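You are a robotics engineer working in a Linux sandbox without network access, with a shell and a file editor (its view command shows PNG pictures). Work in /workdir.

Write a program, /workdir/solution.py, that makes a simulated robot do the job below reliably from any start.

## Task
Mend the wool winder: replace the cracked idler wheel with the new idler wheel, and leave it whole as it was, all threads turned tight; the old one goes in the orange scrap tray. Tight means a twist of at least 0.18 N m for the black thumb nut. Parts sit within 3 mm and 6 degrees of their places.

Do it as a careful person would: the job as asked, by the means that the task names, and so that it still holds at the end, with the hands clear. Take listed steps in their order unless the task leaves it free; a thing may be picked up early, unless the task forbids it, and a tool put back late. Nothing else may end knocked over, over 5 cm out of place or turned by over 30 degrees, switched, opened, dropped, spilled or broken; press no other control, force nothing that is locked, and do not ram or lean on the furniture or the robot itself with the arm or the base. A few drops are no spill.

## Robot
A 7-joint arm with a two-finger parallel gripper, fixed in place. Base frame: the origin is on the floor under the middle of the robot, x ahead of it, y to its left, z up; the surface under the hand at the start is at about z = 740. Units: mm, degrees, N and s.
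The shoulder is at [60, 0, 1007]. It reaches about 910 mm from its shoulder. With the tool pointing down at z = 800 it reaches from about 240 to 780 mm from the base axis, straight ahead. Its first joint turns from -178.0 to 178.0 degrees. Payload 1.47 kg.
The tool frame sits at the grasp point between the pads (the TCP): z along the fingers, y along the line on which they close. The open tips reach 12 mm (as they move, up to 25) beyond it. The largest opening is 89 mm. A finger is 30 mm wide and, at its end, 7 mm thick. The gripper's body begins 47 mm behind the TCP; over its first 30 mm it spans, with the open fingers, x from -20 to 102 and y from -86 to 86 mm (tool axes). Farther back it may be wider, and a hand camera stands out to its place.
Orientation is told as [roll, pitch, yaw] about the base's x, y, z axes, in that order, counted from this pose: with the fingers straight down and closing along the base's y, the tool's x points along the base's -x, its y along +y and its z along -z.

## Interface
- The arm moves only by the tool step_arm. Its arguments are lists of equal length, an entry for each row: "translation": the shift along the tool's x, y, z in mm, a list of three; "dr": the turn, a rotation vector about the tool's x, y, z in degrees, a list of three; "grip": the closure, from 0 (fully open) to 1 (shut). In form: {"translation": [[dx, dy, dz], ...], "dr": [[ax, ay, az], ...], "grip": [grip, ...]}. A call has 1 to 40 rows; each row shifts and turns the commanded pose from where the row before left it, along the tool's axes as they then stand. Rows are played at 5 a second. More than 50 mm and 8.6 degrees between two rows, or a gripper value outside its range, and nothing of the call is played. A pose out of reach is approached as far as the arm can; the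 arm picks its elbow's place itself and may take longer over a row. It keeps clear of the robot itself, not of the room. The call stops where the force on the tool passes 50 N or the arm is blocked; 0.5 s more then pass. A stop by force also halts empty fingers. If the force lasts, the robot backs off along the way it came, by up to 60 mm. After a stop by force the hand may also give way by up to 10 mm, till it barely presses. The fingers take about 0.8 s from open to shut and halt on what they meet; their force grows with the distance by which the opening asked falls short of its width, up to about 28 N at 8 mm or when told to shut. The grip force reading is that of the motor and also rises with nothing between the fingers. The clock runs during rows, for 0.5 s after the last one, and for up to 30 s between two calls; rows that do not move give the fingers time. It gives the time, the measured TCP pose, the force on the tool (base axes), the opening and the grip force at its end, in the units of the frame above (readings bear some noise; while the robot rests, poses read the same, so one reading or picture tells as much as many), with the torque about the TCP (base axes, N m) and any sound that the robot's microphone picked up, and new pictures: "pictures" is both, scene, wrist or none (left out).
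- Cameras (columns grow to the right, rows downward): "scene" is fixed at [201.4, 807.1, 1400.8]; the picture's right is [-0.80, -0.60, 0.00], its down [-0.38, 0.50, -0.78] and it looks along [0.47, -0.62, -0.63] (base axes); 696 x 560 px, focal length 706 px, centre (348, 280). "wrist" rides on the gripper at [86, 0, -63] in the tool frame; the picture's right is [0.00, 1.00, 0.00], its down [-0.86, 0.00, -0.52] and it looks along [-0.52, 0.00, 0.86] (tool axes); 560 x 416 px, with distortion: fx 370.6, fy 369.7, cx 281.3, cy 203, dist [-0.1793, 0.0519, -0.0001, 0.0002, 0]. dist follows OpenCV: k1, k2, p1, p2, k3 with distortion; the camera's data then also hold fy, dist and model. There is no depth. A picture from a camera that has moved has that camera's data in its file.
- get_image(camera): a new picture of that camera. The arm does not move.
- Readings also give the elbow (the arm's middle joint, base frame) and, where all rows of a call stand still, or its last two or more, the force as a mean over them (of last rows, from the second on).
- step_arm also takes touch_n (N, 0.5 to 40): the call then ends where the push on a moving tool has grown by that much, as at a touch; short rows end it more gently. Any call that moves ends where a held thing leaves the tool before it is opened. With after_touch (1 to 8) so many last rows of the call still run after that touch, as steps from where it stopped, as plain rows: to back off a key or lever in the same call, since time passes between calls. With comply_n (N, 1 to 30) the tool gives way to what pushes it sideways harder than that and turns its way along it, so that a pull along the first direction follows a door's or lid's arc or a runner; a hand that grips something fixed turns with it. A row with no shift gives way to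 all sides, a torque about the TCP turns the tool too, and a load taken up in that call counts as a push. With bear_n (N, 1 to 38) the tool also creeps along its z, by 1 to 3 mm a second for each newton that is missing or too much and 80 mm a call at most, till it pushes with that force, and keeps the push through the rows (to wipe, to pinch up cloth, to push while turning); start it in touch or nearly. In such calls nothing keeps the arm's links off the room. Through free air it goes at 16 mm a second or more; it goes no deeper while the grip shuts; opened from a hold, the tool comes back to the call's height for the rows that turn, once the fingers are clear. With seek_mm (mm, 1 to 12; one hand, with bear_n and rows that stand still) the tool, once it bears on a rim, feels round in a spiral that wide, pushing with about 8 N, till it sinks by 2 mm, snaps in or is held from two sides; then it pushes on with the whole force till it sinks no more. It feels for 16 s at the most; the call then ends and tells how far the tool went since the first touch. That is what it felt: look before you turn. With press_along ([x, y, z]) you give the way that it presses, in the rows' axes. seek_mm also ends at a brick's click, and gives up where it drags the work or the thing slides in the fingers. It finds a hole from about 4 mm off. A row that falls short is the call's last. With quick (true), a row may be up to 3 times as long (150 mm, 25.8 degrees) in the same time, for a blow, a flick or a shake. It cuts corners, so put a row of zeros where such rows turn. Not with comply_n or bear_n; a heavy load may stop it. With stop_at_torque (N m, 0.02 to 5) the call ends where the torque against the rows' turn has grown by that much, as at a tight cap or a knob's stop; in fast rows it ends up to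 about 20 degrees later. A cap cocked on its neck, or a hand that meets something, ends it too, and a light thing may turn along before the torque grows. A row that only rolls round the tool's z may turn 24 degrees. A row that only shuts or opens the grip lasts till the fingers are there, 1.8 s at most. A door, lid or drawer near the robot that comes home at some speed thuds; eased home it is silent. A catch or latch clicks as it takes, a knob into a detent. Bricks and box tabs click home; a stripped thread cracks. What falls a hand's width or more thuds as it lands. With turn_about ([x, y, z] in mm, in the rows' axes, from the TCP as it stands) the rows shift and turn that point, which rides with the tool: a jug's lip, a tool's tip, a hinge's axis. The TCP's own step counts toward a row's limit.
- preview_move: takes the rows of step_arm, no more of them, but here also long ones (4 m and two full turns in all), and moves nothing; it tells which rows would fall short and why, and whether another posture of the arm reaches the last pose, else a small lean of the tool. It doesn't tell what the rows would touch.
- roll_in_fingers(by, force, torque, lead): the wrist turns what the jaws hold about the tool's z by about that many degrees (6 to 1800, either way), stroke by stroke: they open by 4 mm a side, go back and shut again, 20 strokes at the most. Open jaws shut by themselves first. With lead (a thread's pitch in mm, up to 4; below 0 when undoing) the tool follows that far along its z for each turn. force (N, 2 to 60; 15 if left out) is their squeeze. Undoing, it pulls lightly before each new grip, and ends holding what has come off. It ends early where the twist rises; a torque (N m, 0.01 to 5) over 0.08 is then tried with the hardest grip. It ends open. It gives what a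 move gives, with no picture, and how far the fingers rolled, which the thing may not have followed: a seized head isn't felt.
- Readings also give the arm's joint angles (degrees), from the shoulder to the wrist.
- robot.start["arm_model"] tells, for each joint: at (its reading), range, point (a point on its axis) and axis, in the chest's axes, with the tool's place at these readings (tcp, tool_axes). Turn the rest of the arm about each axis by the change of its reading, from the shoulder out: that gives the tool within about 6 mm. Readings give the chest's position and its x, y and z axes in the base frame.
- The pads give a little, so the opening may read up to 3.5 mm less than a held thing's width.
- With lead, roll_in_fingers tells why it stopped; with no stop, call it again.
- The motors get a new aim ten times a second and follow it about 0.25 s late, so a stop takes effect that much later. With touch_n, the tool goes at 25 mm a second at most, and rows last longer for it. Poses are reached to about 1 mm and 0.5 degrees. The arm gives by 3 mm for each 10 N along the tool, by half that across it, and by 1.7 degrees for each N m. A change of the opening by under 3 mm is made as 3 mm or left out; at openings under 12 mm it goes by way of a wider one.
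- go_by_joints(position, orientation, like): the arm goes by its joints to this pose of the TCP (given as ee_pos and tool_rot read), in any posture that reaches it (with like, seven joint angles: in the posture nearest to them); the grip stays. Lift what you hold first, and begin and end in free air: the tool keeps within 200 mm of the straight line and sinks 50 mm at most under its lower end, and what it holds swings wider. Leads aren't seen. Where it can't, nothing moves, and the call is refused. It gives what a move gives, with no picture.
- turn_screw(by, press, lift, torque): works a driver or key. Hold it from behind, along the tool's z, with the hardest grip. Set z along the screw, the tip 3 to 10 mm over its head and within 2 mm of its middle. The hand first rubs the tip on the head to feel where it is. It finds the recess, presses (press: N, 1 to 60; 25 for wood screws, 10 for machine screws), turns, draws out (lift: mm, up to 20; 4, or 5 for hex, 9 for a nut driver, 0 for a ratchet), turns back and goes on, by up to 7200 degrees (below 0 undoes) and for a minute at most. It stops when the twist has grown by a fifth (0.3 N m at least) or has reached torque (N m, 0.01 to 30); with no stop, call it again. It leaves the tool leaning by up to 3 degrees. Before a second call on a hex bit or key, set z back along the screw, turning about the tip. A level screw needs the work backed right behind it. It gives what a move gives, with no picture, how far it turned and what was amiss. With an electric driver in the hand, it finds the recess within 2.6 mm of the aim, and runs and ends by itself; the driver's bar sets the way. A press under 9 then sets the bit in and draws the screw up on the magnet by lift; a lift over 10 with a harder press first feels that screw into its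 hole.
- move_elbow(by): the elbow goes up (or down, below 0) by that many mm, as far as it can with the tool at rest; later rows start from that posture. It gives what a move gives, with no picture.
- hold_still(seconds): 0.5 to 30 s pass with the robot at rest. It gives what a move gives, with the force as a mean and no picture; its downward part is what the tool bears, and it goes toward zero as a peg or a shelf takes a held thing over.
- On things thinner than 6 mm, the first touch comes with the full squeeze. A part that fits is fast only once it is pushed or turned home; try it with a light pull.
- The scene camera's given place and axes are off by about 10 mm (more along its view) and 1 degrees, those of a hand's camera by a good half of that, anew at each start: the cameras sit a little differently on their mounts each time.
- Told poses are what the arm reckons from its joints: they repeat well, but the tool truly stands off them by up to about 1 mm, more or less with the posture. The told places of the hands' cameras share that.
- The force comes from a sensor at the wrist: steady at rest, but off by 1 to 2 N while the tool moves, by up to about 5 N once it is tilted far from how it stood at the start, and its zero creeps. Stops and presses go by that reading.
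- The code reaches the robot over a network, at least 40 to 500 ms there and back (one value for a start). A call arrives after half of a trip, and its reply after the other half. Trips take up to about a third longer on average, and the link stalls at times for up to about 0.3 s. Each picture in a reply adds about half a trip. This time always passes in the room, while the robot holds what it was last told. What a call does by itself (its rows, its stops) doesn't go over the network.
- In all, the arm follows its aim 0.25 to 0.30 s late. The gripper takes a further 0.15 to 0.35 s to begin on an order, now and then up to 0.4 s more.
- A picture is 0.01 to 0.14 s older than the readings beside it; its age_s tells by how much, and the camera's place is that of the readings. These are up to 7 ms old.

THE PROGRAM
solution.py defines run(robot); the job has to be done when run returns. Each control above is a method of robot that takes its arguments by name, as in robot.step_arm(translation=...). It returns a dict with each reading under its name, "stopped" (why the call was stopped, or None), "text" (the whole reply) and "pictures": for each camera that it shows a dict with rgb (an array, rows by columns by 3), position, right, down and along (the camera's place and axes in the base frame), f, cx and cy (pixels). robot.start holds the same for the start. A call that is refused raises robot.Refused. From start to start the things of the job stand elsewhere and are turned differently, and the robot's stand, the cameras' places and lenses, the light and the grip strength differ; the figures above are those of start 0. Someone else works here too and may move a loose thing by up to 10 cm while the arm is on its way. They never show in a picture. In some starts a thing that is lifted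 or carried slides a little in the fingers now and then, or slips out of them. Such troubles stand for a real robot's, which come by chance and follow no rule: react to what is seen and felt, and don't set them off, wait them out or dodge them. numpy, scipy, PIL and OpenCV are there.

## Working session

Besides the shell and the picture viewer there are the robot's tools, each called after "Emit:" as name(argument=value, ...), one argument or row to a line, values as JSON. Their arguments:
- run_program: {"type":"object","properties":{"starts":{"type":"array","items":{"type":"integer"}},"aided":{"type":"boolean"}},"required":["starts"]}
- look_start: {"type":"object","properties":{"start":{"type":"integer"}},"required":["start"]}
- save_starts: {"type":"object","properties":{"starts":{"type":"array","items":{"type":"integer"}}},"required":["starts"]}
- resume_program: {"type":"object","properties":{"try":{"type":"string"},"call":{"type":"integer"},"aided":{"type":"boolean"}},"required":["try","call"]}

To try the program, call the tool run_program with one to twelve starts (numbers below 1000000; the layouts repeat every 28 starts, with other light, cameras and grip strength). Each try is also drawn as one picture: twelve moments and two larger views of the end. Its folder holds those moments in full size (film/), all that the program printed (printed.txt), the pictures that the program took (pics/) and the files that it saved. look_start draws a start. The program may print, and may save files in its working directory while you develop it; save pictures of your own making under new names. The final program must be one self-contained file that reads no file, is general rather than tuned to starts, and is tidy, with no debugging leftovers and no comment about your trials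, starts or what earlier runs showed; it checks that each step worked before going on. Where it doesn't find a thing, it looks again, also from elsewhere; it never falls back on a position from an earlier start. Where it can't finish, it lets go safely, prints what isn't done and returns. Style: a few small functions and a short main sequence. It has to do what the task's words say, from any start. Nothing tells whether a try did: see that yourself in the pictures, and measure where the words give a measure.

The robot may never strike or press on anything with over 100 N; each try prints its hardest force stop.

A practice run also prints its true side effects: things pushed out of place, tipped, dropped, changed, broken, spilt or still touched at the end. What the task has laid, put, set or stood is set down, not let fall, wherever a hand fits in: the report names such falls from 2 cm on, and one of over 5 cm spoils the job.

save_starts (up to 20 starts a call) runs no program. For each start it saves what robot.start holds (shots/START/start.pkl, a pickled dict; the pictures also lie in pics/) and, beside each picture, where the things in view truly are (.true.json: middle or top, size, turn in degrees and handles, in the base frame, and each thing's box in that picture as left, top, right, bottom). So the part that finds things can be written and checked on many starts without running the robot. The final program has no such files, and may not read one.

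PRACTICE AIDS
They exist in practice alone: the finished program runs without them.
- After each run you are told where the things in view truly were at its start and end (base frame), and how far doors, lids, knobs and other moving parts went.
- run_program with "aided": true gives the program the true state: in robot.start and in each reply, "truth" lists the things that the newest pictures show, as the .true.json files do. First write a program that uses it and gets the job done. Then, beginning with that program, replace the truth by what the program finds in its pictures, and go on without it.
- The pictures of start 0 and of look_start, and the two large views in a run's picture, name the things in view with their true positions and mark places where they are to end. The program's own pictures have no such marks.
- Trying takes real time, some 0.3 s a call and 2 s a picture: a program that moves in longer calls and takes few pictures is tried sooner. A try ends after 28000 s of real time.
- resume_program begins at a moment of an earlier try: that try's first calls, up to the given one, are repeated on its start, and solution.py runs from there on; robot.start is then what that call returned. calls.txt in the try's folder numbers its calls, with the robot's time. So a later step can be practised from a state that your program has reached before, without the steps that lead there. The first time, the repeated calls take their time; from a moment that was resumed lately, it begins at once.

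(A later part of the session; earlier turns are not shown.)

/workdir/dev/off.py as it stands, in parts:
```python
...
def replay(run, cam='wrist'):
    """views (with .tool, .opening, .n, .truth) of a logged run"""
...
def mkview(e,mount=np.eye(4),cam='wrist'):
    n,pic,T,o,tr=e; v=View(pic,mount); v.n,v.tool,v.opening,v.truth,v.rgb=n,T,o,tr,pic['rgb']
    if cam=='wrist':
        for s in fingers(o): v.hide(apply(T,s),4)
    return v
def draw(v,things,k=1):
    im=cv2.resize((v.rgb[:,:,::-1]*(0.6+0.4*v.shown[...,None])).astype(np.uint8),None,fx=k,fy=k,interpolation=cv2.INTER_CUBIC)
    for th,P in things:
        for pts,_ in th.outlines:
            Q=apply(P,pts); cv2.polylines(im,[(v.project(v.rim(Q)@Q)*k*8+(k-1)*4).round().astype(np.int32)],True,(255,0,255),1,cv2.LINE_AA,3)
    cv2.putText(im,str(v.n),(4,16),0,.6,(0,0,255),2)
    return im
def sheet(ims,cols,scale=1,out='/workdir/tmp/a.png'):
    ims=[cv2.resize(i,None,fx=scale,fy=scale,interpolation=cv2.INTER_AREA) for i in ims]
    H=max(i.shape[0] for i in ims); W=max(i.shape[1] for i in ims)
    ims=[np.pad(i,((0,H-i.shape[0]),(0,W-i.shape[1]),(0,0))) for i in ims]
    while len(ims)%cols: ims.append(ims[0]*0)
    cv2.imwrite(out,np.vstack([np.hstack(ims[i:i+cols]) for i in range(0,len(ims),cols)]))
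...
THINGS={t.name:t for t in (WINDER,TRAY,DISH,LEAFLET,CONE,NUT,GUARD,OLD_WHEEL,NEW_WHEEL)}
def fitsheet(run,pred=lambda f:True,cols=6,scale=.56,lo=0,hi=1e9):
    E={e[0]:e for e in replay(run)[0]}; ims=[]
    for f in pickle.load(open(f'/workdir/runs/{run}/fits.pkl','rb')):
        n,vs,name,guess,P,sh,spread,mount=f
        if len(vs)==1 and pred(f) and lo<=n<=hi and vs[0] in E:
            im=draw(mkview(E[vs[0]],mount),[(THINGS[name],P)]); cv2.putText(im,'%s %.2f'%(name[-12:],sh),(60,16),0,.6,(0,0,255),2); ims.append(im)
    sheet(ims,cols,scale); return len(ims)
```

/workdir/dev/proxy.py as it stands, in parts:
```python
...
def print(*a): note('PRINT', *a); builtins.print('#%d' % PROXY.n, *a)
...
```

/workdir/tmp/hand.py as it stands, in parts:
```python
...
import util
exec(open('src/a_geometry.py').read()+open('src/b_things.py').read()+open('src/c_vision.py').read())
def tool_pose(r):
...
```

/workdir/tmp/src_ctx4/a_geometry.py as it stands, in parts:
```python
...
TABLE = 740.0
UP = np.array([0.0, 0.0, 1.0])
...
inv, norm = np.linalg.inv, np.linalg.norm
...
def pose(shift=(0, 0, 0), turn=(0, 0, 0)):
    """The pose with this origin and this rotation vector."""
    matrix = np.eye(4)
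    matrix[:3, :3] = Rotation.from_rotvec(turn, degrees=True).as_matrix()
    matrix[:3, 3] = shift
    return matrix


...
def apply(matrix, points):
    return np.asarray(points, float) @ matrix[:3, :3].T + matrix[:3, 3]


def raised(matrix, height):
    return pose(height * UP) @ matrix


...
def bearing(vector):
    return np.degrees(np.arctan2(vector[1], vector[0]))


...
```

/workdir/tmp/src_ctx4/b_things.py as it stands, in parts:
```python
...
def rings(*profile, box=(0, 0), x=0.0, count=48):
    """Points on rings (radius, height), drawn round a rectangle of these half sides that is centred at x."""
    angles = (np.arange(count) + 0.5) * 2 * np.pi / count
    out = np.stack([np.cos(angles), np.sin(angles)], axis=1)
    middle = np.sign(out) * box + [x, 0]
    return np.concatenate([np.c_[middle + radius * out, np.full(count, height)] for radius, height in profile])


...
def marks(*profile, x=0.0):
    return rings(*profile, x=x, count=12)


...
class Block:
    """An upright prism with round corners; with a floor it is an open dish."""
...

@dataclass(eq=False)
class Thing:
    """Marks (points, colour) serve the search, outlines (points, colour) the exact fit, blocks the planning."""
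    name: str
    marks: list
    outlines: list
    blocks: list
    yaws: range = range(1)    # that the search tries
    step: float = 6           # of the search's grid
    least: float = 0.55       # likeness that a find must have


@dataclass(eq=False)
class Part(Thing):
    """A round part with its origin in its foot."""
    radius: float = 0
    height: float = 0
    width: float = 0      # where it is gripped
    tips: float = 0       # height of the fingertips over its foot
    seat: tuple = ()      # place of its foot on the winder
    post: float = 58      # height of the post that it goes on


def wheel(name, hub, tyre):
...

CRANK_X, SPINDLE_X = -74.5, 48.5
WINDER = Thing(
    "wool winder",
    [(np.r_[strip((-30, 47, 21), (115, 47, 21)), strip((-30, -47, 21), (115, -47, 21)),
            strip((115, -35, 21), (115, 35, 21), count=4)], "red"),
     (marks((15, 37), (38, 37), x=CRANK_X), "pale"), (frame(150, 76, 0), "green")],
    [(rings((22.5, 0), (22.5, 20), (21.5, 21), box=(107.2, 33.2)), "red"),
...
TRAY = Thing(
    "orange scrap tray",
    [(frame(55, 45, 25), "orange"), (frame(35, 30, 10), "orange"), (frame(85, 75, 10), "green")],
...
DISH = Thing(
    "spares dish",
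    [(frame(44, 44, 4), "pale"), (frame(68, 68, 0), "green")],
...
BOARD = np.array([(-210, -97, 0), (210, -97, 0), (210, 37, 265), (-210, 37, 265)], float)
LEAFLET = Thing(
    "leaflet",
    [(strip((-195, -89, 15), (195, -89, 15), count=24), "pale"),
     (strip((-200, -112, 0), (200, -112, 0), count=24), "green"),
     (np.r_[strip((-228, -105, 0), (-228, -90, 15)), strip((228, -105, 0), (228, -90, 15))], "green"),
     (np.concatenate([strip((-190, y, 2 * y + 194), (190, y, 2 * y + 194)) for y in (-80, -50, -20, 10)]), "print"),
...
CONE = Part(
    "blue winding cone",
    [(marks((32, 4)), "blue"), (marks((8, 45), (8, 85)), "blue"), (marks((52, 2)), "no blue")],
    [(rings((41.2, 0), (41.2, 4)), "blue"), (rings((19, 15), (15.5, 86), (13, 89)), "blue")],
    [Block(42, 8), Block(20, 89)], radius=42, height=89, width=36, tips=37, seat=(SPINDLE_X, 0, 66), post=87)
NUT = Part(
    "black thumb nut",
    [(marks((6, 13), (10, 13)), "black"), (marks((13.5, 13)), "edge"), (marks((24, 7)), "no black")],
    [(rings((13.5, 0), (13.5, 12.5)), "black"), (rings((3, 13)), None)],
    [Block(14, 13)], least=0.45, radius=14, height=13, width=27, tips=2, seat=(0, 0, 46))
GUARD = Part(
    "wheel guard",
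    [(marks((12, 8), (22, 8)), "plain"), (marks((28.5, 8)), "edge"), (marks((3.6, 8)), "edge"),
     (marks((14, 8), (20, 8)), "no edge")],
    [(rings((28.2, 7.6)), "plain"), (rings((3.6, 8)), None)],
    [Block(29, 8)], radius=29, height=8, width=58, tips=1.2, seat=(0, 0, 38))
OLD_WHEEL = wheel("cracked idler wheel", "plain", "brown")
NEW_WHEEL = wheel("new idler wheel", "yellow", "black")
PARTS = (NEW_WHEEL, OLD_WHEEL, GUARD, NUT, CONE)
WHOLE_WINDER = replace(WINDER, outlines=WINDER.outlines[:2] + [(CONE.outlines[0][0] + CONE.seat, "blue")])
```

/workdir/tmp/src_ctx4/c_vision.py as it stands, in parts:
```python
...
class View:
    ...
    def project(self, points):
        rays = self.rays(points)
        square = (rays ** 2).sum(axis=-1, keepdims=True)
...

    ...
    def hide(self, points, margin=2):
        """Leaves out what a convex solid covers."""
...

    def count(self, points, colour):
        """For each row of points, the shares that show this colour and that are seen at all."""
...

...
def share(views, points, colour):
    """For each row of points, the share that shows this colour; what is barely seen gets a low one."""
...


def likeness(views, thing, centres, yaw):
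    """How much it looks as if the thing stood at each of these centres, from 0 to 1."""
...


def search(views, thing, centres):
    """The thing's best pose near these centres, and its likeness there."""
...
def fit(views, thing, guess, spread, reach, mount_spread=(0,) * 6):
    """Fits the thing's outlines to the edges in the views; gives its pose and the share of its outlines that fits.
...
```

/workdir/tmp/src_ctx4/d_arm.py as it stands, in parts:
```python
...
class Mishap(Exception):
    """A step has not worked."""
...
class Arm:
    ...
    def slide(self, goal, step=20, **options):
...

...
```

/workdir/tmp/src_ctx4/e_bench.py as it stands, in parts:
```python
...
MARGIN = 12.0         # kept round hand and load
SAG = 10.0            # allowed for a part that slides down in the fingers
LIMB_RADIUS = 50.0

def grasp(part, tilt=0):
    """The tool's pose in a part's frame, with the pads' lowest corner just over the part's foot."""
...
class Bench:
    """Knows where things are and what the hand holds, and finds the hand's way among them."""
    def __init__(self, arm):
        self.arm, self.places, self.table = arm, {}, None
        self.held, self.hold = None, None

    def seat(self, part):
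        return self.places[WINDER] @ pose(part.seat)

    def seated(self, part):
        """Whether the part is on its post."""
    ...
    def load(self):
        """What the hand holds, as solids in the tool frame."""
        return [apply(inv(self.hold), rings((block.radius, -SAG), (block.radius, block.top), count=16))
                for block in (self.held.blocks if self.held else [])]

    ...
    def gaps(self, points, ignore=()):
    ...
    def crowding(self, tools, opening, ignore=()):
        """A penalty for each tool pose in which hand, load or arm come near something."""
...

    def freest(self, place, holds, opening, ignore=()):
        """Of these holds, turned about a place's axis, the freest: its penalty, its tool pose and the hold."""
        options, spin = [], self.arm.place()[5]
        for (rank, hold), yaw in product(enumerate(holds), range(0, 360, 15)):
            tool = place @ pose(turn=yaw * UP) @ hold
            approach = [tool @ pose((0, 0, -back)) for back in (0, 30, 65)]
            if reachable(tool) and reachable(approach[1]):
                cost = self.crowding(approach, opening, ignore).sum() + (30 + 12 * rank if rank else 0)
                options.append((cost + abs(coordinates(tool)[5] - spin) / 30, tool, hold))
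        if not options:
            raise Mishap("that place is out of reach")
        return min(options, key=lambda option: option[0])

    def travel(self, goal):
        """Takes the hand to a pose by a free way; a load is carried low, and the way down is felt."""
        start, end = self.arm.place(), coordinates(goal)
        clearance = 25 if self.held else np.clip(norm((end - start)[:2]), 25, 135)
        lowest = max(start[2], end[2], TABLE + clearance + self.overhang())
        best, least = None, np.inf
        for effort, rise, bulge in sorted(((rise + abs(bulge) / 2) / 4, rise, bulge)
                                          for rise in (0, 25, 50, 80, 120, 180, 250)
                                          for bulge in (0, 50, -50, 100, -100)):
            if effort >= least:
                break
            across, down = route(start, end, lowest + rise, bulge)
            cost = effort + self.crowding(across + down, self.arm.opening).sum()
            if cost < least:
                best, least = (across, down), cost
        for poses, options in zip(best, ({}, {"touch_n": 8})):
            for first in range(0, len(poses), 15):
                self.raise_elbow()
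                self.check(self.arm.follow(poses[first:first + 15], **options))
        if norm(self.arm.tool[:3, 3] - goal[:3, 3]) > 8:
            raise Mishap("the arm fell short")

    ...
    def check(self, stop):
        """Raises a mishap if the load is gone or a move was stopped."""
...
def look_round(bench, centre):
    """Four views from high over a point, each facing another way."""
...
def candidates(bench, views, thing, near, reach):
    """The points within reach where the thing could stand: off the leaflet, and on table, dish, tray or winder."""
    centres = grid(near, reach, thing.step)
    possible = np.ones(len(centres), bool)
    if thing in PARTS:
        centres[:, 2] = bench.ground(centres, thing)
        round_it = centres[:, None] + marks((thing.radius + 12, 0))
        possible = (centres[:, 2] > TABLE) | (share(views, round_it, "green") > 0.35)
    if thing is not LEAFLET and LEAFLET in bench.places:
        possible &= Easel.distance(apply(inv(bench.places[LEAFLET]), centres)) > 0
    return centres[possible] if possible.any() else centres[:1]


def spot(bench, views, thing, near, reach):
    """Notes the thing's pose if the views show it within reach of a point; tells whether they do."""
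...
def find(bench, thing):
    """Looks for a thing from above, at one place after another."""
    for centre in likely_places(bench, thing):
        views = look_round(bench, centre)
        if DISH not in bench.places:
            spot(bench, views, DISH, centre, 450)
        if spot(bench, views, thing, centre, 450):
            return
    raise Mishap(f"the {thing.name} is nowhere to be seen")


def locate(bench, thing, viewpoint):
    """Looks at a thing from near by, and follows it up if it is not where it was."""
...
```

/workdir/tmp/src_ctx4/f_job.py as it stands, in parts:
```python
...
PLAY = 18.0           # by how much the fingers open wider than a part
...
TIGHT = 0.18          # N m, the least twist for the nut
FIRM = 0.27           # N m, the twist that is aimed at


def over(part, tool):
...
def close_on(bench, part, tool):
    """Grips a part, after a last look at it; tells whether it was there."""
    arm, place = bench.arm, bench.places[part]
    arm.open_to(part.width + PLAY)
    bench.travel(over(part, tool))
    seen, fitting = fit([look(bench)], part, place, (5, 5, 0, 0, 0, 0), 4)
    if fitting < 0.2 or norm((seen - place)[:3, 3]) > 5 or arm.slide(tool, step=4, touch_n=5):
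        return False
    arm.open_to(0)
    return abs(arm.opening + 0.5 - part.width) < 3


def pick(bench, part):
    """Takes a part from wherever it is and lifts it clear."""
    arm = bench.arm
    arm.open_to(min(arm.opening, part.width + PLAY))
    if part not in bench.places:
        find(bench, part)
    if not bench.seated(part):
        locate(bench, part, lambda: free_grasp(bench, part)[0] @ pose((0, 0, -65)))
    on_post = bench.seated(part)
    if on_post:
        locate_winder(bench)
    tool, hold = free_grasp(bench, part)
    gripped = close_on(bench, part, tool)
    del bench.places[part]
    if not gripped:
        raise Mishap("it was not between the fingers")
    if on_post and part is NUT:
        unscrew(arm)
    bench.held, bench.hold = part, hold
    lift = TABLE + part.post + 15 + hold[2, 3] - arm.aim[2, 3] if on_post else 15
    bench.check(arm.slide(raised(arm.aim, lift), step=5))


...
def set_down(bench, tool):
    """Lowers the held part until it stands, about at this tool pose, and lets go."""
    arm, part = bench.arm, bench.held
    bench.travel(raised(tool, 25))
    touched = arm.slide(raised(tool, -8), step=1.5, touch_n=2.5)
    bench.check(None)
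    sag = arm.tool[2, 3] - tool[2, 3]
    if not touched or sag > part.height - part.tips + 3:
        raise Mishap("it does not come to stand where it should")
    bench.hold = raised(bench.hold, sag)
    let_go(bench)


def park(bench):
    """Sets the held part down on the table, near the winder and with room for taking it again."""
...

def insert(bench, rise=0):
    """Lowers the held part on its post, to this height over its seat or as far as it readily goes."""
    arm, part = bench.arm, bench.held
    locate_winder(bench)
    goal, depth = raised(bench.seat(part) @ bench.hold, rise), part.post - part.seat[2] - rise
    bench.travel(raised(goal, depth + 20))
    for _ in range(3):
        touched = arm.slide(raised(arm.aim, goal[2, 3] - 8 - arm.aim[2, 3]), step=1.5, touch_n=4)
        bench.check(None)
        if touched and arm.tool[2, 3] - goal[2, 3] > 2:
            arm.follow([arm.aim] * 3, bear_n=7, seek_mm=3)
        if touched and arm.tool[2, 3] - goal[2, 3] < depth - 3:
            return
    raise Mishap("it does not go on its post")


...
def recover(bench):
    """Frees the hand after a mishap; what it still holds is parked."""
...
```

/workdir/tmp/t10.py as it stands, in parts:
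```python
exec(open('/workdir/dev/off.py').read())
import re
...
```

```bash
cd /workdir && python3 - <<'E'
import re
def sub(f, a, b):
    s=open(f).read(); assert s.count(a)==1,(f,a,s.count(a)); open(f,'w').write(s.replace(a,b))
B,E,F='src/b_things.py','src/e_bench.py','src/f_job.py'
sub(B,"    post: float = 58      # height of the post that it goes on\n","    post: float = 58      # height of the post that it goes on\n    sag: float = 10       # allowed for its sliding down in the fingers\n")
sub(B,"    [Block(42, 8), Block(20, 89)], radius=42, height=89, width=36, tips=37, seat=(SPINDLE_X, 0, 66), post=87)",
      "    [Block(42, 8), Block(20, 89)],\n    radius=42, height=89, width=36, tips=37, seat=(SPINDLE_X, 0, 66), post=87, sag=30)")
sub(E,"SAG = 10.0            # allowed for a part that slides down in the fingers\n","")
sub(E,"rings((block.radius, -SAG), (block.radius, block.top), count=16))","rings((block.radius, -self.held.sag), (block.radius, block.top), count=16))")
sub(E,"clearance = 25 if self.held else","clearance = 15 + self.held.sag if self.held else")
sub(F,"lift = TABLE + part.post + 15 + hold[2, 3] - arm.aim[2, 3] if on_post else 15","lift = TABLE + part.post + part.sag + 5 + hold[2, 3] - arm.aim[2, 3] if on_post else 15")
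sub(F,"bench.travel(raised(tool, 25))","bench.travel(raised(tool, 15 + part.sag))")
sub(F,"bench.travel(raised(goal, depth + 20))","bench.travel(raised(goal, depth + part.sag + 10))")
# grasps that met something are not tried the same way again
sub(E,"        self.held, self.hold = None, None\n\n","        self.held, self.hold = None, None\n        self.snags = []    # tool poses that the fingers could not get to\n\n")
sub(E,"""                cost = self.crowding(approach, opening, ignore).sum() + (30 + 12 * rank if rank else 0)
""","""                cost = self.crowding(approach, opening, ignore).sum() + (30 + 12 * rank if rank else 0)
                cost += sum(500 * (tool[:, 1] @ snag[:, 1]) ** 2 for snag in self.snags if norm(tool[:, 3] - snag[:, 3]) < 20)
""")
sub(F,"""    if fitting < 0.2 or norm((seen - place)[:3, 3]) > 5 or arm.slide(tool, step=4, touch_n=5):
        return False
""","""    if fitting < 0.2 or norm((seen - place)[:3, 3]) > 5:
        return False
    if arm.slide(tool, step=4, touch_n=5):
        bench.snags.append(tool)
        return False
""")
sub(E,"""        possible = (centres[:, 2] > TABLE) | (share(views, round_it, "green") > 0.35)
""","""        possible = (centres[:, 2] > TABLE) | (share(views, round_it, "green") > 0.35)
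        possible &= bench.gaps(centres[:, None] + marks((thing.radius - 4, 5)), (thing, WINDER)).min(axis=1) > 0
""")
E
grep -n "def candidates" -A16 src/e_bench.py
```

```text
165:def candidates(bench, views, thing, near, reach):
166-    """The points within reach where the thing could stand: off the leaflet, and on table, dish, tray or winder."""
167-    centres = grid(near, reach, thing.step)
168-    possible = np.ones(len(centres), bool)
169-    if thing in PARTS:
170-        centres[:, 2] = bench.ground(centres, thing)
171-        round_it = centres[:, None] + marks((thing.radius + 12, 0))
172-        possible = (centres[:, 2] > TABLE) | (share(views, round_it, "green") > 0.35)
173-        possible &= bench.gaps(centres[:, None] + marks((thing.radius - 4, 5)), (thing, WINDER)).min(axis=1) > 0
174-    if thing is not LEAFLET and LEAFLET in bench.places:
175-        possible &= Easel.distance(apply(inv(bench.places[LEAFLET]), centres)) > 0
176-    return centres[possible] if possible.any() else centres[:1]
177-
178-
179-def spot(bench, views, thing, near, reach):
180-    """Notes the thing's pose if the views show it within reach of a point; tells whether they do."""
181-    shape = WHOLE_WINDER if thing is WINDER and bench.seated(CONE) else thing
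```

```bash
cd /workdir && python3 - <<'E'
def sub(f, a, b):
    s=open(f).read(); assert s.count(a)==1,(f,a,s.count(a)); open(f,'w').write(s.replace(a,b))
B,E,F='src/b_things.py','src/e_bench.py','src/f_job.py'
sub(B,'''CRANK_X, SPINDLE_X = -74.5, 48.5
''','''@dataclass(eq=False)
class Toppled(Part):
    """A part that lies on its side, with its origin under the place where it is gripped."""
    part: Part = None
    lie: np.ndarray = None    # the part's own pose in this frame


def toppled(part, lie, profile, colour, **sizes):
    """The part in this pose; the profile's rings (radius, height) lie well inside it."""
    outlines = [(apply(lie, points), shade) for points, shade in part.outlines if shade]
    solid = np.concatenate([points for points, _ in outlines])
    radius, height = norm(solid[:, :2], axis=1).max(), solid[:, 2].max()
    inside = [(apply(lie, marks(ring)), colour) for ring in profile]
    return Toppled("toppled " + part.name, inside + [(marks((radius + 10, 10)), "no " + colour)], outlines,
                   [Block(radius, height)], radius=part.radius, height=height, width=part.width,
                   part=part, lie=lie, **sizes)


CRANK_X, SPINDLE_X = -74.5, 48.5
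''')
sub(B,'''WHOLE_WINDER =''','''TOPPLED = (toppled(NUT, pose((6.5, 0, 13.5), (0, -90, 0)), [(11, 2), (11, 11)], "black",
                   tips=3, yaws=range(0, 180, 20)),
           toppled(CONE, pose((48, 0, 40.5), (0, -107, 0)), [(36, 2), (12, 45), (10, 80)], "blue",
                   tips=15, yaws=range(0, 360, 20), step=12))
WHOLE_WINDER =''')
sub(E,"    if thing in PARTS:\n        centres[:, 2]","    if isinstance(thing, Part):\n        centres[:, 2]")
sub(E,"""        if spot(bench, views, thing, centre, 450):
            return
""","""        if spot(bench, views, thing, centre, 450):
            return
        if any(spot(bench, views, lying, centre, 450) for lying in TOPPLED if lying.part is thing):
            del bench.places[thing]
            raise Mishap("it lies on its side")
""".replace("del bench.places[thing]","bench.places.pop(thing, None)"))
sub(E,'''    def freest(self, place, holds, opening, ignore=()):
        """Of these holds, turned about a place's axis, the freest: its penalty, its tool pose and the hold."""''',
'''    def freest(self, place, holds, opening, ignore=(), step=15):
        """Of these holds, turned by steps about a place's axis, the freest: its penalty, tool pose and hold."""''')
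sub(E,"range(0, 360, 15)):\n            tool = place","range(0, 360, step)):\n            tool = place")
sub(F,'''def insert(bench, rise=0):''','''def stand_up(bench, lying):
    """Takes a toppled part and parks it so nearly upright that it settles on its foot."""
    _, tool, hold = bench.freest(bench.places.pop(lying), [grasp(lying)], lying.width + PLAY, step=lying.yaws.stop)
    on_its_rim = pose(lying.radius * np.sin(np.radians(LEAN)) * UP, (0, -LEAN, 0))
    if close_on(bench, lying, tool):
        bench.held, bench.hold = lying.part, on_its_rim @ inv(lying.lie) @ hold
        bench.check(bench.arm.slide(raised(tool, 40), step=5))
        park(bench)


def insert(bench, rise=0):''')
E
cat > tmp/t11.py <<'E'
exec(open('/workdir/dev/off.py').read())
class A: pass
def bench_at(run,n):
    F=pickle.load(open(f'/workdir/runs/{run}/fits.pkl','rb')); b=Bench(A()); mount=np.eye(4)
    for f in F:
        if f[0]<=n:
            mount=f[7]
            if f[5]>0.5 and f[2] in ('wool winder','leaflet','spares dish','orange scrap tray','new idler wheel'): b.places[THINGS[f[2]]]=f[4]
    for p in (OLD_WHEEL,GUARD): b.places[p]=b.seat(p)
    return b,mount
ims=[]
for run,ly in (('018_start72',TOPPLED[0]),('018_start81',TOPPLED[0]),('018_start73',TOPPLED[1])):
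    E={e[0]:e for e in replay(run)[0]}
    F=[f for f in pickle.load(open(f'/workdir/runs/{run}/fits.pkl','rb')) if f[2]==ly.part.name and len(f[1])==4]
    sets=sorted({tuple(f[1]) for f in F})[:4]
    for k,vs in enumerate(sets):
        b,m=bench_at(run,vs[0]); V=[mkview(E[i],m) for i in vs]
        for v in V: v.hide(apply(b.places[LEAFLET],BOARD))
        c=np.mean([v.tool[:3,3] for v in V],axis=0); t=time.time()
        r0=spot(b,V,ly.part,c,450); t1=time.time()
        g,s=search(V,ly,candidates(b,V,ly,c,450)); P,ft=fit(V,ly,g,(10,10,0,0,0,6),4)
        print(run,vs,r0,'search %.2f fit %.2f like %.2f'%(s,ft,likeness(V,ly,P[None,:3,3],bearing(P[:,0]))[0]),g[:3,3],round(bearing(g[:,0])),P[:3,3],round(bearing(P[:,0])),V[0].truth[ly.part.name]['centre'],'%.1f %.1f'%(t1-t,time.time()-t1))
        if k==0:
            for v in V:
                im=draw(v,[(ly,P)],3); x,y=(v.project(P[:3,3])*3).astype(int); r=90 if ly.part is NUT else 180
                im=np.pad(im,((200,200),(200,200),(0,0)))[y+200-r:y+200+r,x+200-r:x+200+r]
                ims.append(cv2.resize(im,(240,240)) if im.size else np.zeros((240,240,3),np.uint8))
sheet(ims,4)
E
python3 tmp/t11.py
```

```text
018_start72 (86, 88, 90, 92) False search 0.71 fit 0.34 like 0.69 [194.4 196.5 740. ] -2 [196.7 194.2 740. ] 5 [562.0, 384.0, 753.0] 0.7 1.7
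018_start72 (95, 97, 99, 101) False search 0.73 fit 0.79 like 0.70 [195.  245.9 740. ] 22 [196.3 243.8 740. ] 6 [562.0, 384.0, 753.0] 0.6 1.8
018_start72 (103, 105, 107, 109) True search 0.71 fit 0.58 like 0.64 [1008.7  -86.2  740. ] 36 [1003.2  -83.7  740. ] 34 [562.0, 384.0, 753.0] 0.6 1.7
018_start72 (119, 121, 123, 125) False search 0.73 fit 0.55 like 0.67 [1008.7  660.5  740. ] 151 [1006.1  656.2  740. ] 154 [562.0, 384.0, 753.0] 0.6 1.5
018_start81 (76, 78, 80, 82) False search 0.73 fit 0.71 like 0.71 [606.9 302.  761. ] -2 [605.9 302.5 761. ] 9 [606.0, 303.0, 775.0] 0.8 1.9
018_start81 (85, 87, 89, 91) False search 0.74 fit 0.75 like 0.71 [606.8 302.8 761. ] -7 [606.1 302.4 761. ] 9 [606.0, 303.0, 775.0] 0.6 1.7
018_start81 (93, 95, 97, 99) False search 0.72 fit 0.55 like 0.69 [607.6 291.8 761. ] 158 [606.9 291.3 761. ] 162 [606.0, 303.0, 775.0] 0.7 1.8
018_start81 (101, 103, 105, 107) True search 0.75 fit 0.42 like 0.74 [610.5 308.3 774. ] -27 [609.9 308.6 774. ] -26 [606.0, 303.0, 775.0] 0.6 1.6
018_start73 (63, 65, 67, 69) False search 0.96 fit 0.95 like 0.96 [578.5 185.7 740. ] 27 [578.5 186.  740. ] 27 [582.0, 189.0, 767.0] 0.6 1.3
018_start73 (72, 74, 76, 78) False search 0.96 fit 0.90 like 0.95 [576.9 184.1 740. ] 29 [578.5 186.1 740. ] 28 [582.0, 189.0, 767.0] 0.6 1.5
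018_start73 (80, 82, 84, 86) False search 0.93 fit 0.85 like 0.91 [574.8 188.2 740. ] 27 [578.6 185.8 740. ] 28 [582.0, 189.0, 767.0] 0.6 1.2
018_start73 (88, 90, 92, 94) False search 0.48 fit 0.07 like 0.43 [606.5 221.7 740. ] 133 [607.  223.3 740. ] 128 [582.0, 189.0, 767.0] 0.6 1.2
```

View /workdir/tmp/a.png

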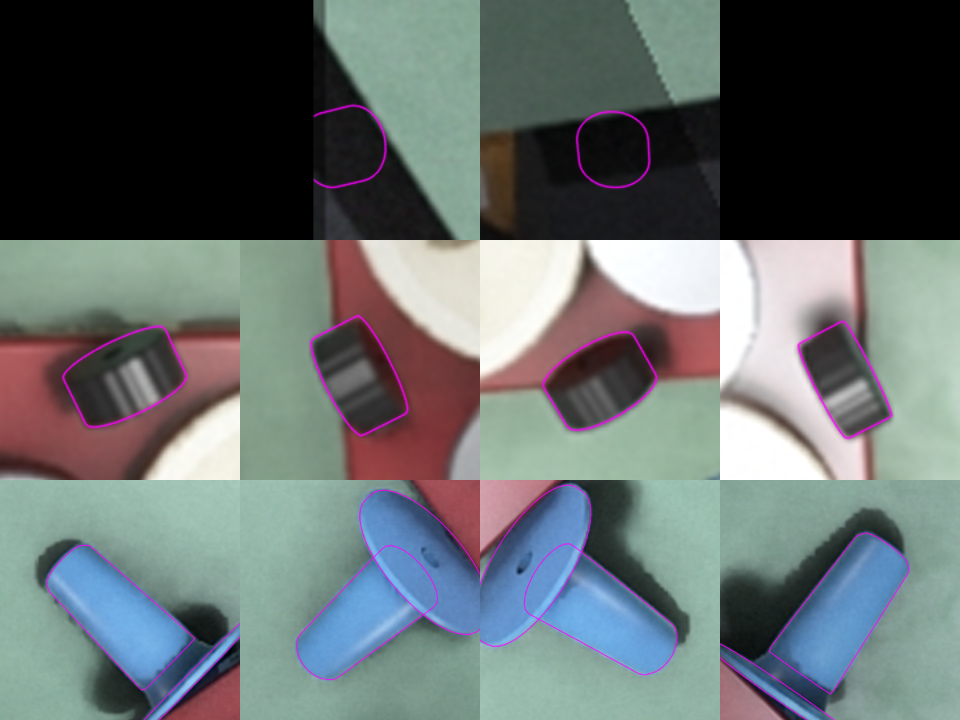

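```bash
cd /workdir && python3 - <<'E'
def sub(f, a, b):
    s=open(f).read(); assert s.count(a)==1,(f,a,s.count(a)); open(f,'w').write(s.replace(a,b))
B,E,F='src/b_things.py','src/e_bench.py','src/f_job.py'
sub(B,'''    inside = [(apply(lie, marks(ring)), colour) for ring in profile]
    return Toppled("toppled " + part.name, inside + [(marks((radius + 10, 10)), "no " + colour)], outlines,
                   [Block(radius, height)], radius=part.radius, height=height, width=part.width,
                   part=part, lie=lie, **sizes)
''','''    signs = [(apply(lie, marks(*profile)), colour)] + [(marks((radius + gap, 10)), "no " + colour) for gap in (8, 16)]
    return Toppled("toppled " + part.name, signs, outlines, [Block(radius, height)], least=0.72,
                   radius=part.radius, height=height, width=part.width, part=part, lie=lie, **sizes)
''')
E
python3 tmp/t11.py
cat > tmp/t12.py <<'E'
exec(open('/workdir/tmp/t11.py').read().split('ims=[]')[0])
for d in sorted(glob.glob('/workdir/runs/01[678]_*'))[int(sys.argv[1])::2]:
    run=d.split('/')[-1]
    E={e[0]:e for e in replay(run)[0]}
    F=[f for f in pickle.load(open(d+'/fits.pkl','rb')) if len(f[1])==4]
    sets=sorted({tuple(f[1]) for f in F})[:4]; out=[]
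    for vs in sets:
        if not all(i in E for i in vs): continue
        b,m=bench_at(run,max(vs[0],30)); V=[mkview(E[i],m) for i in vs]
        if LEAFLET in b.places:
            for v in V: v.hide(apply(b.places[LEAFLET],BOARD))
        c=np.mean([v.tool[:3,3] for v in V],axis=0)
        for ly in TOPPLED:
            g,s=search(V,ly,candidates(b,V,ly,c,450)); P,ft=max((fit(V,ly,g,(10,10,0,0,0,6),k) for k in (4,14)),key=lambda x:x[1])
            lk=likeness(V,ly,P[None,:3,3],bearing(P[:,0]))[0]
            if ft>0.38 and lk>0.65:
                t=V[0].truth; near=min((k for k in t if 'centre' in t[k]),key=lambda k:norm(np.subtract(t[k]['centre'][:2],P[:2,3])))
                out.append('%s@%d f%.2f l%.2f %s d%.0f tilt%s'%(ly.name[-4:],vs[0],ft,lk,near[-10:],norm(np.subtract(t[near]['centre'][:2],P[:2,3])),t[near].get('tilt')))
    print(run,len(sets),out,flush=True)
E
python3 tmp/t12.py 0 > tmp/o0.txt & python3 tmp/t12.py 1 > tmp/o1.txt; wait; cat tmp/o0.txt tmp/o1.txt | grep -v "\[\]"; cat tmp/o0.txt tmp/o1.txt | wc -l
```

```text
018_start72 (86, 88, 90, 92) False search 0.80 fit 0.33 like 0.79 [682.4 359.2 777. ] 93 [684.  358.9 777. ] 90 [562.0, 384.0, 753.0] 0.7 2.6
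018_start72 (95, 97, 99, 101) False search 0.79 fit 0.33 like 0.78 [681.  353.9 777. ] 44 [680.  354.4 777. ] 44 [562.0, 384.0, 753.0] 0.6 2.3
018_start72 (103, 105, 107, 109) True search 0.78 fit 0.64 like 0.78 [566.  371.1 753. ] 27 [565.3 370.4 753. ] 23 [562.0, 384.0, 753.0] 0.8 2.3
018_start72 (119, 121, 123, 125) False search 0.81 fit 0.77 like 0.80 [562.  383.2 740. ] 140 [562.7 383.  740. ] 138 [562.0, 384.0, 753.0] 0.8 2.8
018_start81 (76, 78, 80, 82) False search 0.83 fit 0.72 like 0.81 [607.6 302.  761. ] -2 [605.9 302.5 761. ] 9 [606.0, 303.0, 775.0] 0.8 2.8
018_start81 (85, 87, 89, 91) False search 0.83 fit 0.75 like 0.81 [607.4 302.8 761. ] -7 [606.1 302.4 761. ] 9 [606.0, 303.0, 775.0] 0.7 2.5
018_start81 (93, 95, 97, 99) False search 0.80 fit 0.55 like 0.76 [608.3 293.2 761. ] 164 [606.9 291.2 761. ] 166 [606.0, 303.0, 775.0] 0.7 2.5
018_start81 (101, 103, 105, 107) True search 0.78 fit 0.38 like 0.77 [610.5 309.  774. ] 160 [610.  308.7 774. ] 157 [606.0, 303.0, 775.0] 0.6 2.2
018_start73 (63, 65, 67, 69) False search 0.96 fit 0.95 like 0.96 [578.5 185.7 740. ] 27 [578.5 186.  740. ] 27 [582.0, 189.0, 767.0] 0.6 1.4
018_start73 (72, 74, 76, 78) False search 0.96 fit 0.90 like 0.95 [576.9 185.4 740. ] 29 [578.5 186.1 740. ] 28 [582.0, 189.0, 767.0] 0.6 1.4
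018_start73 (80, 82, 84, 86) False search 0.93 fit 0.86 like 0.92 [574.8 189.5 740. ] 27 [578.6 185.8 740. ] 28 [582.0, 189.0, 767.0] 0.6 1.3
018_start73 (88, 90, 92, 94) False search 0.84 fit 0.30 like 0.83 [602.5 207.  740. ] -127 [605.3 201.9 740. ] -122 [582.0, 189.0, 767.0] 0.6 1.3
016_start46 1 [' nut@5 f0.55 l0.82 inder base d1 tilt0']
016_start53 1 [' nut@5 f0.47 l0.84 inder base d1 tilt0']
016_start61 2 [' nut@5 f0.51 l0.82 inder base d0 tilt0', ' nut@171 f0.49 l0.86  thumb nut d3 tilt0']
016_start63 1 [' nut@5 f0.44 l0.82 inder base d2 tilt0']
016_start65 1 [' nut@5 f0.47 l0.82 inder base d2 tilt0']
016_start67 1 [' nut@5 f0.48 l0.79 inder base d1 tilt0']
017_start46 1 [' nut@5 f0.52 l0.82 inder base d1 tilt0']
017_start69 1 [' nut@5 f0.44 l0.84 inder base d1 tilt0']
017_start71 2 [' nut@5 f0.52 l0.82 inder base d2 tilt0', ' nut@183 f0.64 l0.77  thumb nut d8 tilt0', 'cone@183 f0.52 l0.84 nding cone d15 tilt0']
017_start73 4 [' nut@5 f0.48 l0.79 rank wheel d27 tilt0', ' nut@131 f0.57 l0.87  thumb nut d2 tilt0', ' nut@159 f0.57 l0.87  thumb nut d2 tilt0', ' nut@187 f0.51 l0.88  thumb nut d3 tilt0']
017_start75 4 [' nut@5 f0.52 l0.84 inder base d2 tilt0', ' nut@191 f0.53 l0.69 pares dish d102 tilt0', ' nut@209 f0.70 l0.89  thumb nut d7 tilt0', 'cone@209 f0.54 l0.86 nding cone d21 tilt0', ' nut@224 f0.81 l0.83  thumb nut d7 tilt0', 'cone@224 f0.49 l0.90 nding cone d21 tilt0']
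017_start78 1 [' nut@5 f0.52 l0.85 inder base d2 tilt0']
018_start72 4 [' nut@5 f0.43 l0.80 inder base d2 tilt0', ' nut@24 f0.52 l0.83 inder base d2 tilt0']
018_start75 4 [' nut@5 f0.53 l0.84 inder base d2 tilt0', ' nut@144 f0.41 l0.67 dler wheel d20 tilt0', ' nut@225 f0.55 l0.85  thumb nut d7 tilt0', ' nut@304 f0.49 l0.87  thumb nut d2 tilt178', 'cone@304 f0.57 l0.85 nding cone d20 tilt0']
018_start80 2 [' nut@5 f0.52 l0.82 inder base d4 tilt0', ' nut@114 f0.51 l0.85  thumb nut d1 tilt0']
018_start82 1 [' nut@5 f0.48 l0.83 inder base d1 tilt0']
016_start47 4 [' nut@5 f0.49 l0.81 inder base d2 tilt0', ' nut@249 f0.55 l0.82  thumb nut d7 tilt0', ' nut@326 f0.65 l0.79 dler wheel d6 tilt0', 'cone@326 f0.52 l0.83 nding cone d31 tilt0', ' nut@388 f0.62 l0.79 heel guard d8 tilt0', 'cone@388 f0.40 l0.82 nding cone d35 tilt0']
016_start56 1 [' nut@5 f0.43 l0.84 inder base d1 tilt0']
016_start62 1 [' nut@5 f0.49 l0.82 inder base d3 tilt0']
016_start64 1 [' nut@5 f0.51 l0.86 inder base d0 tilt0']
016_start66 3 [' nut@5 f0.45 l0.84 inder base d1 tilt0', ' nut@145 f0.45 l0.78  thumb nut d6 tilt0', ' nut@192 f0.49 l0.87  thumb nut d1 tilt0']
016_start68 1 [' nut@5 f0.51 l0.84 inder base d1 tilt0']
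017_start47 1 [' nut@5 f0.50 l0.82 inder base d2 tilt0']
017_start70 1 [' nut@5 f0.47 l0.81 inder base d3 tilt0']
017_start72 3 [' nut@5 f0.41 l0.81 inder base d1 tilt0', ' nut@25 f0.48 l0.78 rank wheel d22 tilt0', ' nut@192 f0.68 l0.82  thumb nut d6 tilt0']
017_start74 1 [' nut@5 f0.50 l0.81 inder base d2 tilt0']
017_start76 2 [' nut@5 f0.41 l0.84 inder base d3 tilt0', 'cone@20 f0.48 l0.88 ne spindle d28 tilt0']
017_start79 1 [' nut@5 f0.41 l0.82 inder base d2 tilt0']
018_start73 4 [' nut@5 f0.50 l0.79 rank wheel d27 tilt0', ' nut@24 f0.52 l0.82 inder base d2 tilt0', ' nut@63 f0.56 l0.82 rank wheel d26 tilt0', 'cone@63 f0.95 l0.96 nding cone d5 tilt107', ' nut@72 f0.43 l0.82 inder base d1 tilt0', 'cone@72 f0.90 l0.95 nding cone d5 tilt107']
018_start76 4 [' nut@5 f0.41 l0.84 inder base d3 tilt0', ' nut@48 f0.42 l0.81 inder base d1 tilt0', ' nut@98 f0.55 l0.87  thumb nut d1 tilt0', ' nut@144 f0.67 l0.93  thumb nut d9 tilt0']
018_start81 4 [' nut@5 f0.49 l0.84 inder base d0 tilt0', ' nut@76 f0.73 l0.81  thumb nut d1 tilt90', ' nut@85 f0.77 l0.81  thumb nut d1 tilt90', ' nut@93 f0.55 l0.76  thumb nut d12 tilt90', 'cone@93 f0.46 l0.87 nding cone d19 tilt0']
018_start83 4 [' nut@5 f0.44 l0.83 inder base d2 tilt0', ' nut@76 f0.49 l0.84  thumb nut d2 tilt4', ' nut@97 f0.45 l0.84  thumb nut d3 tilt4', 'cone@97 f0.41 l0.87 nding cone d21 tilt0', ' nut@107 f0.42 l0.83  thumb nut d5 tilt4']
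32
```

```bash
cd /workdir && python3 - <<'E'
def sub(f, a, b):
    s=open(f).read(); assert s.count(a)==1,(f,a,s.count(a)); open(f,'w').write(s.replace(a,b))
B,E,F='src/b_things.py','src/e_bench.py','src/f_job.py'
sub(E,"""        if any(spot(bench, views, lying, centre, 450) for lying in TOPPLED if lying.part is thing):
            bench.places.pop(thing, None)
            raise Mishap("it lies on its side")
""","")
sub(E,"""        possible &= bench.gaps(centres[:, None] + marks((thing.radius - 4, 5)), (thing, WINDER)).min(axis=1) > 0
""","""        body = centres[:, None] + marks((thing.radius - 4, 5))
        possible &= bench.gaps(body, ignore=(thing, WINDER) if thing in PARTS else ()).min(axis=1) > 0
""")
s=open(F).read(); i=s.index('def stand_up'); j=s.index('def insert(')
open(F,'w').write(s[:i]+'''def stand_up(bench, lying):
    """Takes a toppled part and parks it so nearly upright that it settles on its foot."""
    arm, opening = bench.arm, lying.width + PLAY
    try:
        _, tool, hold = bench.freest(bench.places[lying], [grasp(lying)], opening, (lying,), lying.yaws.stop)
        gripped = close_on(bench, lying, tool)
    finally:
        del bench.places[lying]
    if gripped:
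        on_its_rim = pose(lying.radius * np.sin(np.radians(LEAN)) * UP, (0, -LEAN, 0))
        bench.held, bench.hold = lying.part, on_its_rim @ inv(lying.lie) @ hold
    recover(bench)


def retrieve(bench, part):
    """Finds a part that has been lost, and stands it up if it has toppled."""
    near = bench.arm.tool[:3, 3]
    views = look_round(bench, near)
    if not spot(bench, views, part, near, 450) and part in TOPPLED and spot(bench, views, TOPPLED[part], near, 250):
        stand_up(bench, TOPPLED[part])
    if part not in bench.places:
        find(bench, part)


'''+s[j:])
sub(F,"""    if part not in bench.places:
        find(bench, part)
    if not bench.seated(part):""","""    if part not in bench.places:
        retrieve(bench, part)
    if not bench.seated(part):""")
sub(F,"FIRM = 0.27           # N m, the twist that is aimed at\n","FIRM = 0.27           # N m, the twist that is aimed at\nLEAN = 35.0           # from which a part falls back on its foot\n")
sub(B,'''TOPPLED = (toppled(NUT, pose((6.5, 0, 13.5), (0, -90, 0)), [(11, 2), (11, 11)], "black",
                   tips=3, yaws=range(0, 180, 20)),
           toppled(CONE, pose((48, 0, 40.5), (0, -107, 0)), [(36, 2), (12, 45), (10, 80)], "blue",
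                   tips=15, yaws=range(0, 360, 20), step=12))
''','''TOPPLED = {NUT: toppled(NUT, pose((6.5, 0, 13.5), (0, -90, 0)), [(11, 2), (11, 11)], "black",
                        tips=3, yaws=range(0, 180, 20)),
           CONE: toppled(CONE, pose((48, 0, 40.5), (0, -107, 0)), [(36, 2), (12, 45), (10, 80)], "blue",
                         tips=15, yaws=range(0, 360, 20), step=12)}
''')
E
sed -i 's/TOPPLED\[0\]/TOPPLED[NUT]/g; s/TOPPLED\[1\]/TOPPLED[CONE]/g; s/candidates(b,V,ly,c,450)/candidates(b,V,ly,c,250)/' tmp/t11.py; python3 tmp/t11.py; ls dev; grep -n "INJECT" -B3 -A12 runs/018_start72/log.txt | cut -c1-130 | head -40; sed -n 78,88p runs/018_start72/calls.txt | cut -c1-150
```

```text
018_start72 (86, 88, 90, 92) False search 0.78 fit 0.29 like 0.74 [570.4 573.2 744. ] 16 [569.1 572.2 744. ] 2 [562.0, 384.0, 753.0] 0.7 0.9
018_start72 (95, 97, 99, 101) False search 0.77 fit 0.24 like 0.77 [561.7 573.2 744. ] 151 [563.2 572.2 744. ] 157 [562.0, 384.0, 753.0] 0.6 1.4
018_start72 (103, 105, 107, 109) True search 0.70 fit 0.20 like 0.69 [703.4 245.8 786. ] 33 [704.9 245.1 786. ] 34 [562.0, 384.0, 753.0] 0.6 0.9
018_start72 (119, 121, 123, 125) False search 0.81 fit 0.77 like 0.80 [562.  383.2 740. ] 140 [562.7 383.  740. ] 138 [562.0, 384.0, 753.0] 0.6 0.8
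018_start81 (76, 78, 80, 82) False search 0.83 fit 0.72 like 0.81 [607.6 302.  761. ] -2 [605.9 302.5 761. ] 9 [606.0, 303.0, 775.0] 0.6 0.8
018_start81 (85, 87, 89, 91) False search 0.83 fit 0.75 like 0.81 [607.4 302.8 761. ] -7 [606.1 302.4 761. ] 9 [606.0, 303.0, 775.0] 0.6 0.8
018_start81 (93, 95, 97, 99) False search 0.80 fit 0.55 like 0.76 [608.3 293.2 761. ] 164 [606.9 291.2 761. ] 166 [606.0, 303.0, 775.0] 0.6 0.9
018_start81 (101, 103, 105, 107) True search 0.78 fit 0.38 like 0.77 [610.5 309.  774. ] 160 [610.  308.7 774. ] 157 [606.0, 303.0, 775.0] 0.8 0.8
018_start73 (63, 65, 67, 69) False search 0.96 fit 0.95 like 0.96 [578.5 185.7 740. ] 27 [578.5 186.  740. ] 27 [582.0, 189.0, 767.0] 0.6 0.7
018_start73 (72, 74, 76, 78) False search 0.96 fit 0.90 like 0.95 [576.9 185.4 740. ] 29 [578.5 186.1 740. ] 28 [582.0, 189.0, 767.0] 0.6 0.5
018_start73 (80, 82, 84, 86) False search 0.93 fit 0.86 like 0.92 [574.8 189.5 740. ] 27 [578.6 185.8 740. ] 28 [582.0, 189.0, 767.0] 0.6 0.5
018_start73 (88, 90, 92, 94) False search 0.83 fit 0.13 like 0.83 [595.9 215.  740. ] -142 [594.8 216.  740. ] -145 [582.0, 189.0, 767.0] 0.6 0.6
base.py
build.sh
common.py
drops.py
e1.py
e2.py
e3.py
e4.py
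e5.py
e6.py
e7.py
e8.py
mont.py
off.py
proxy.py
shares.py
show.py
stat.py
trouble.py
util.py
x1.py
121-  76 step_arm 4  t 354.5 p [690.5, 280.8, 839.7] r [-0.7, -1.1, -98.4] F [0.0, 0.0, 0.0] Tz 0.0 o 26.4 J7 -52.9 el 1129 
122-      TRUTH moved black thumb nut [690.0, 281.0, 818.0] -> [601.0, 356.0, 843.0] tilt 1
123-  77 step_arm 6  t 356.9 p [601.6, 355.4, 865.0] r [-0.1, 0.0, -91.7] F [-0.2, -0.1, -0.2] Tz 0.0 o 26.4 J7 -49.0 el 1192 
124:INJECT ('black thumb nut', 'take_off') foot at [601.6 355.4 837.8]
125-      TRUTH moved black thumb nut [601.0, 356.0, 843.0] -> [562.0, 384.0, 753.0] tilt 90
126-  78 step_arm 1  t 358.1 p [601.7, 354.6, 865.1] r [-0.1, 0.0, -91.6] F [-0.1, 0.1, 0.1] Tz 0.01 o 36.8 J7 -49.1 el 1192 mean 
127-  79 step_arm 2  t 359.2 p [601.7, 354.6, 865.1] r [-0.1, 0.0, -91.6] F [0.0, 0.2, 0.1] Tz 0.0 o 36.8 J7 -49.1 el 1192 mean fo
128-  80 step_arm 1  t 360.6 p [601.7, 354.6, 865.1] r [-0.1, 0.0, -91.6] F [0.0, 0.2, 0.2] Tz 0.0 o 0.0 J7 -49.1 el 1192 mean for
129-  81 step_arm 2  t 361.7 p [601.7, 354.6, 865.1] r [-0.1, 0.0, -91.6] F [0.0, 0.3, 0.1] Tz 0.0 o 0.0 J7 -49.1 el 1192 mean for
130-LANDED ('black thumb nut', 'take_off') ([562.0, 384.0, 753.0], 90)
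131-PRINT black thumb nut: it has slipped out of the fingers
132-  82 step_arm 1  t 362.9 p [601.7, 354.6, 865.1] r [-0.1, 0.0, -91.6] F [-0.1, 0.2, -0.1] Tz 0.0 o 14.0 J7 -49.1 el 1192 mean 
133-  83 step_arm 2  t 364.0 p [601.7, 354.6, 865.1] r [-0.1, 0.0, -91.6] F [-0.1, 0.1, 0.0] Tz 0.0 o 14.0 J7 -49.1 el 1192 mean f
134-  84 step_arm 12  t 367.0 p [601.4, 355.6, 920.2] r [-0.1, 0.0, -91.6] F [-0.1, 0.1, -0.2] Tz 0.0 o 14.0 J7 -49.6 el 1202 
135-  85 step_arm 21  t 372.0 p [572.6, 361.4, 1065.6] r [0.0, 0.0, -9.7] F [-0.3, 0.4, 0.3] Tz 0.0 o 14.0 J7 -127.8 el 1208 
136-  86 get_image {'camera': 'wrist'}
78 358.1 s step_arm
79 359.2 s step_arm
80 360.6 s step_arm
81 361.7 s step_arm
82 362.9 s step_arm
83 364.0 s step_arm
84 367.0 s step_arm
85 372.0 s step_arm
86 372.1 s get_image
87 376.4 s step_arm
88 376.5 s get_image
```

```bash
cd /workdir && cat > tmp/t13.py <<'E'
exec(open('/workdir/tmp/t11.py').read().split('ims=[]')[0])
run='018_start72'; ly=TOPPLED[NUT]; ims=[]
E={e[0]:e for e in replay(run)[0]}
for vs in ((86,88,90,92),(119,121,123,125)):
    b,m=bench_at(run,vs[0]); V=[mkview(E[i],m) for i in vs]
    for v in V: v.hide(apply(b.places[LEAFLET],BOARD))
    P=pose((562.7,383,740),138*UP)
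    print([ '%.2f'%share(V,P[None,None,:3,3]+apply(pose(turn=138*UP),p),c)[0] for p,c in ly.marks], fit(V,ly,P,(10,10,0,0,0,6),4)[1])
    C=candidates(b,V,ly,np.array([601,355,0]),250); print(np.sort(norm(C-P[:3,3],axis=1))[:3], b.places[NEW_WHEEL][:3,3])
    for v in V:
        im=draw(v,[(ly,P),(ly,pose((570,573,744)))],2); x,y=(v.project(P[:3,3])*2).astype(int); r=120
        ims.append(np.pad(im,((200,200),(200,200),(0,0)))[y+200-r:y+200+r,x+200-r:x+200+r])
sheet(ims,4)
E
python3 tmp/t13.py
```

```text
['0.45', '0.96', '0.96'] 0.7671232876712328
[3.  4.2 4.6] [568.8 604.8 744. ]
['0.58', '0.93', '0.94'] 0.7702702702702703
[3.  4.2 4.6] [568.8 604.8 744. ]Traceback (most recent call last):
  File "/workdir/tmp/t13.py", line 13, in <module>
    sheet(ims,4)
    ~~~~~^^^^^^^
  File "<string>", line 28, in sheet
cv2.error: OpenCV(4.12.0) /io/opencv/modules/imgproc/src/resize.cpp:4208: error: (-215:Assertion failed) !ssize.empty() in function 'resize'
```

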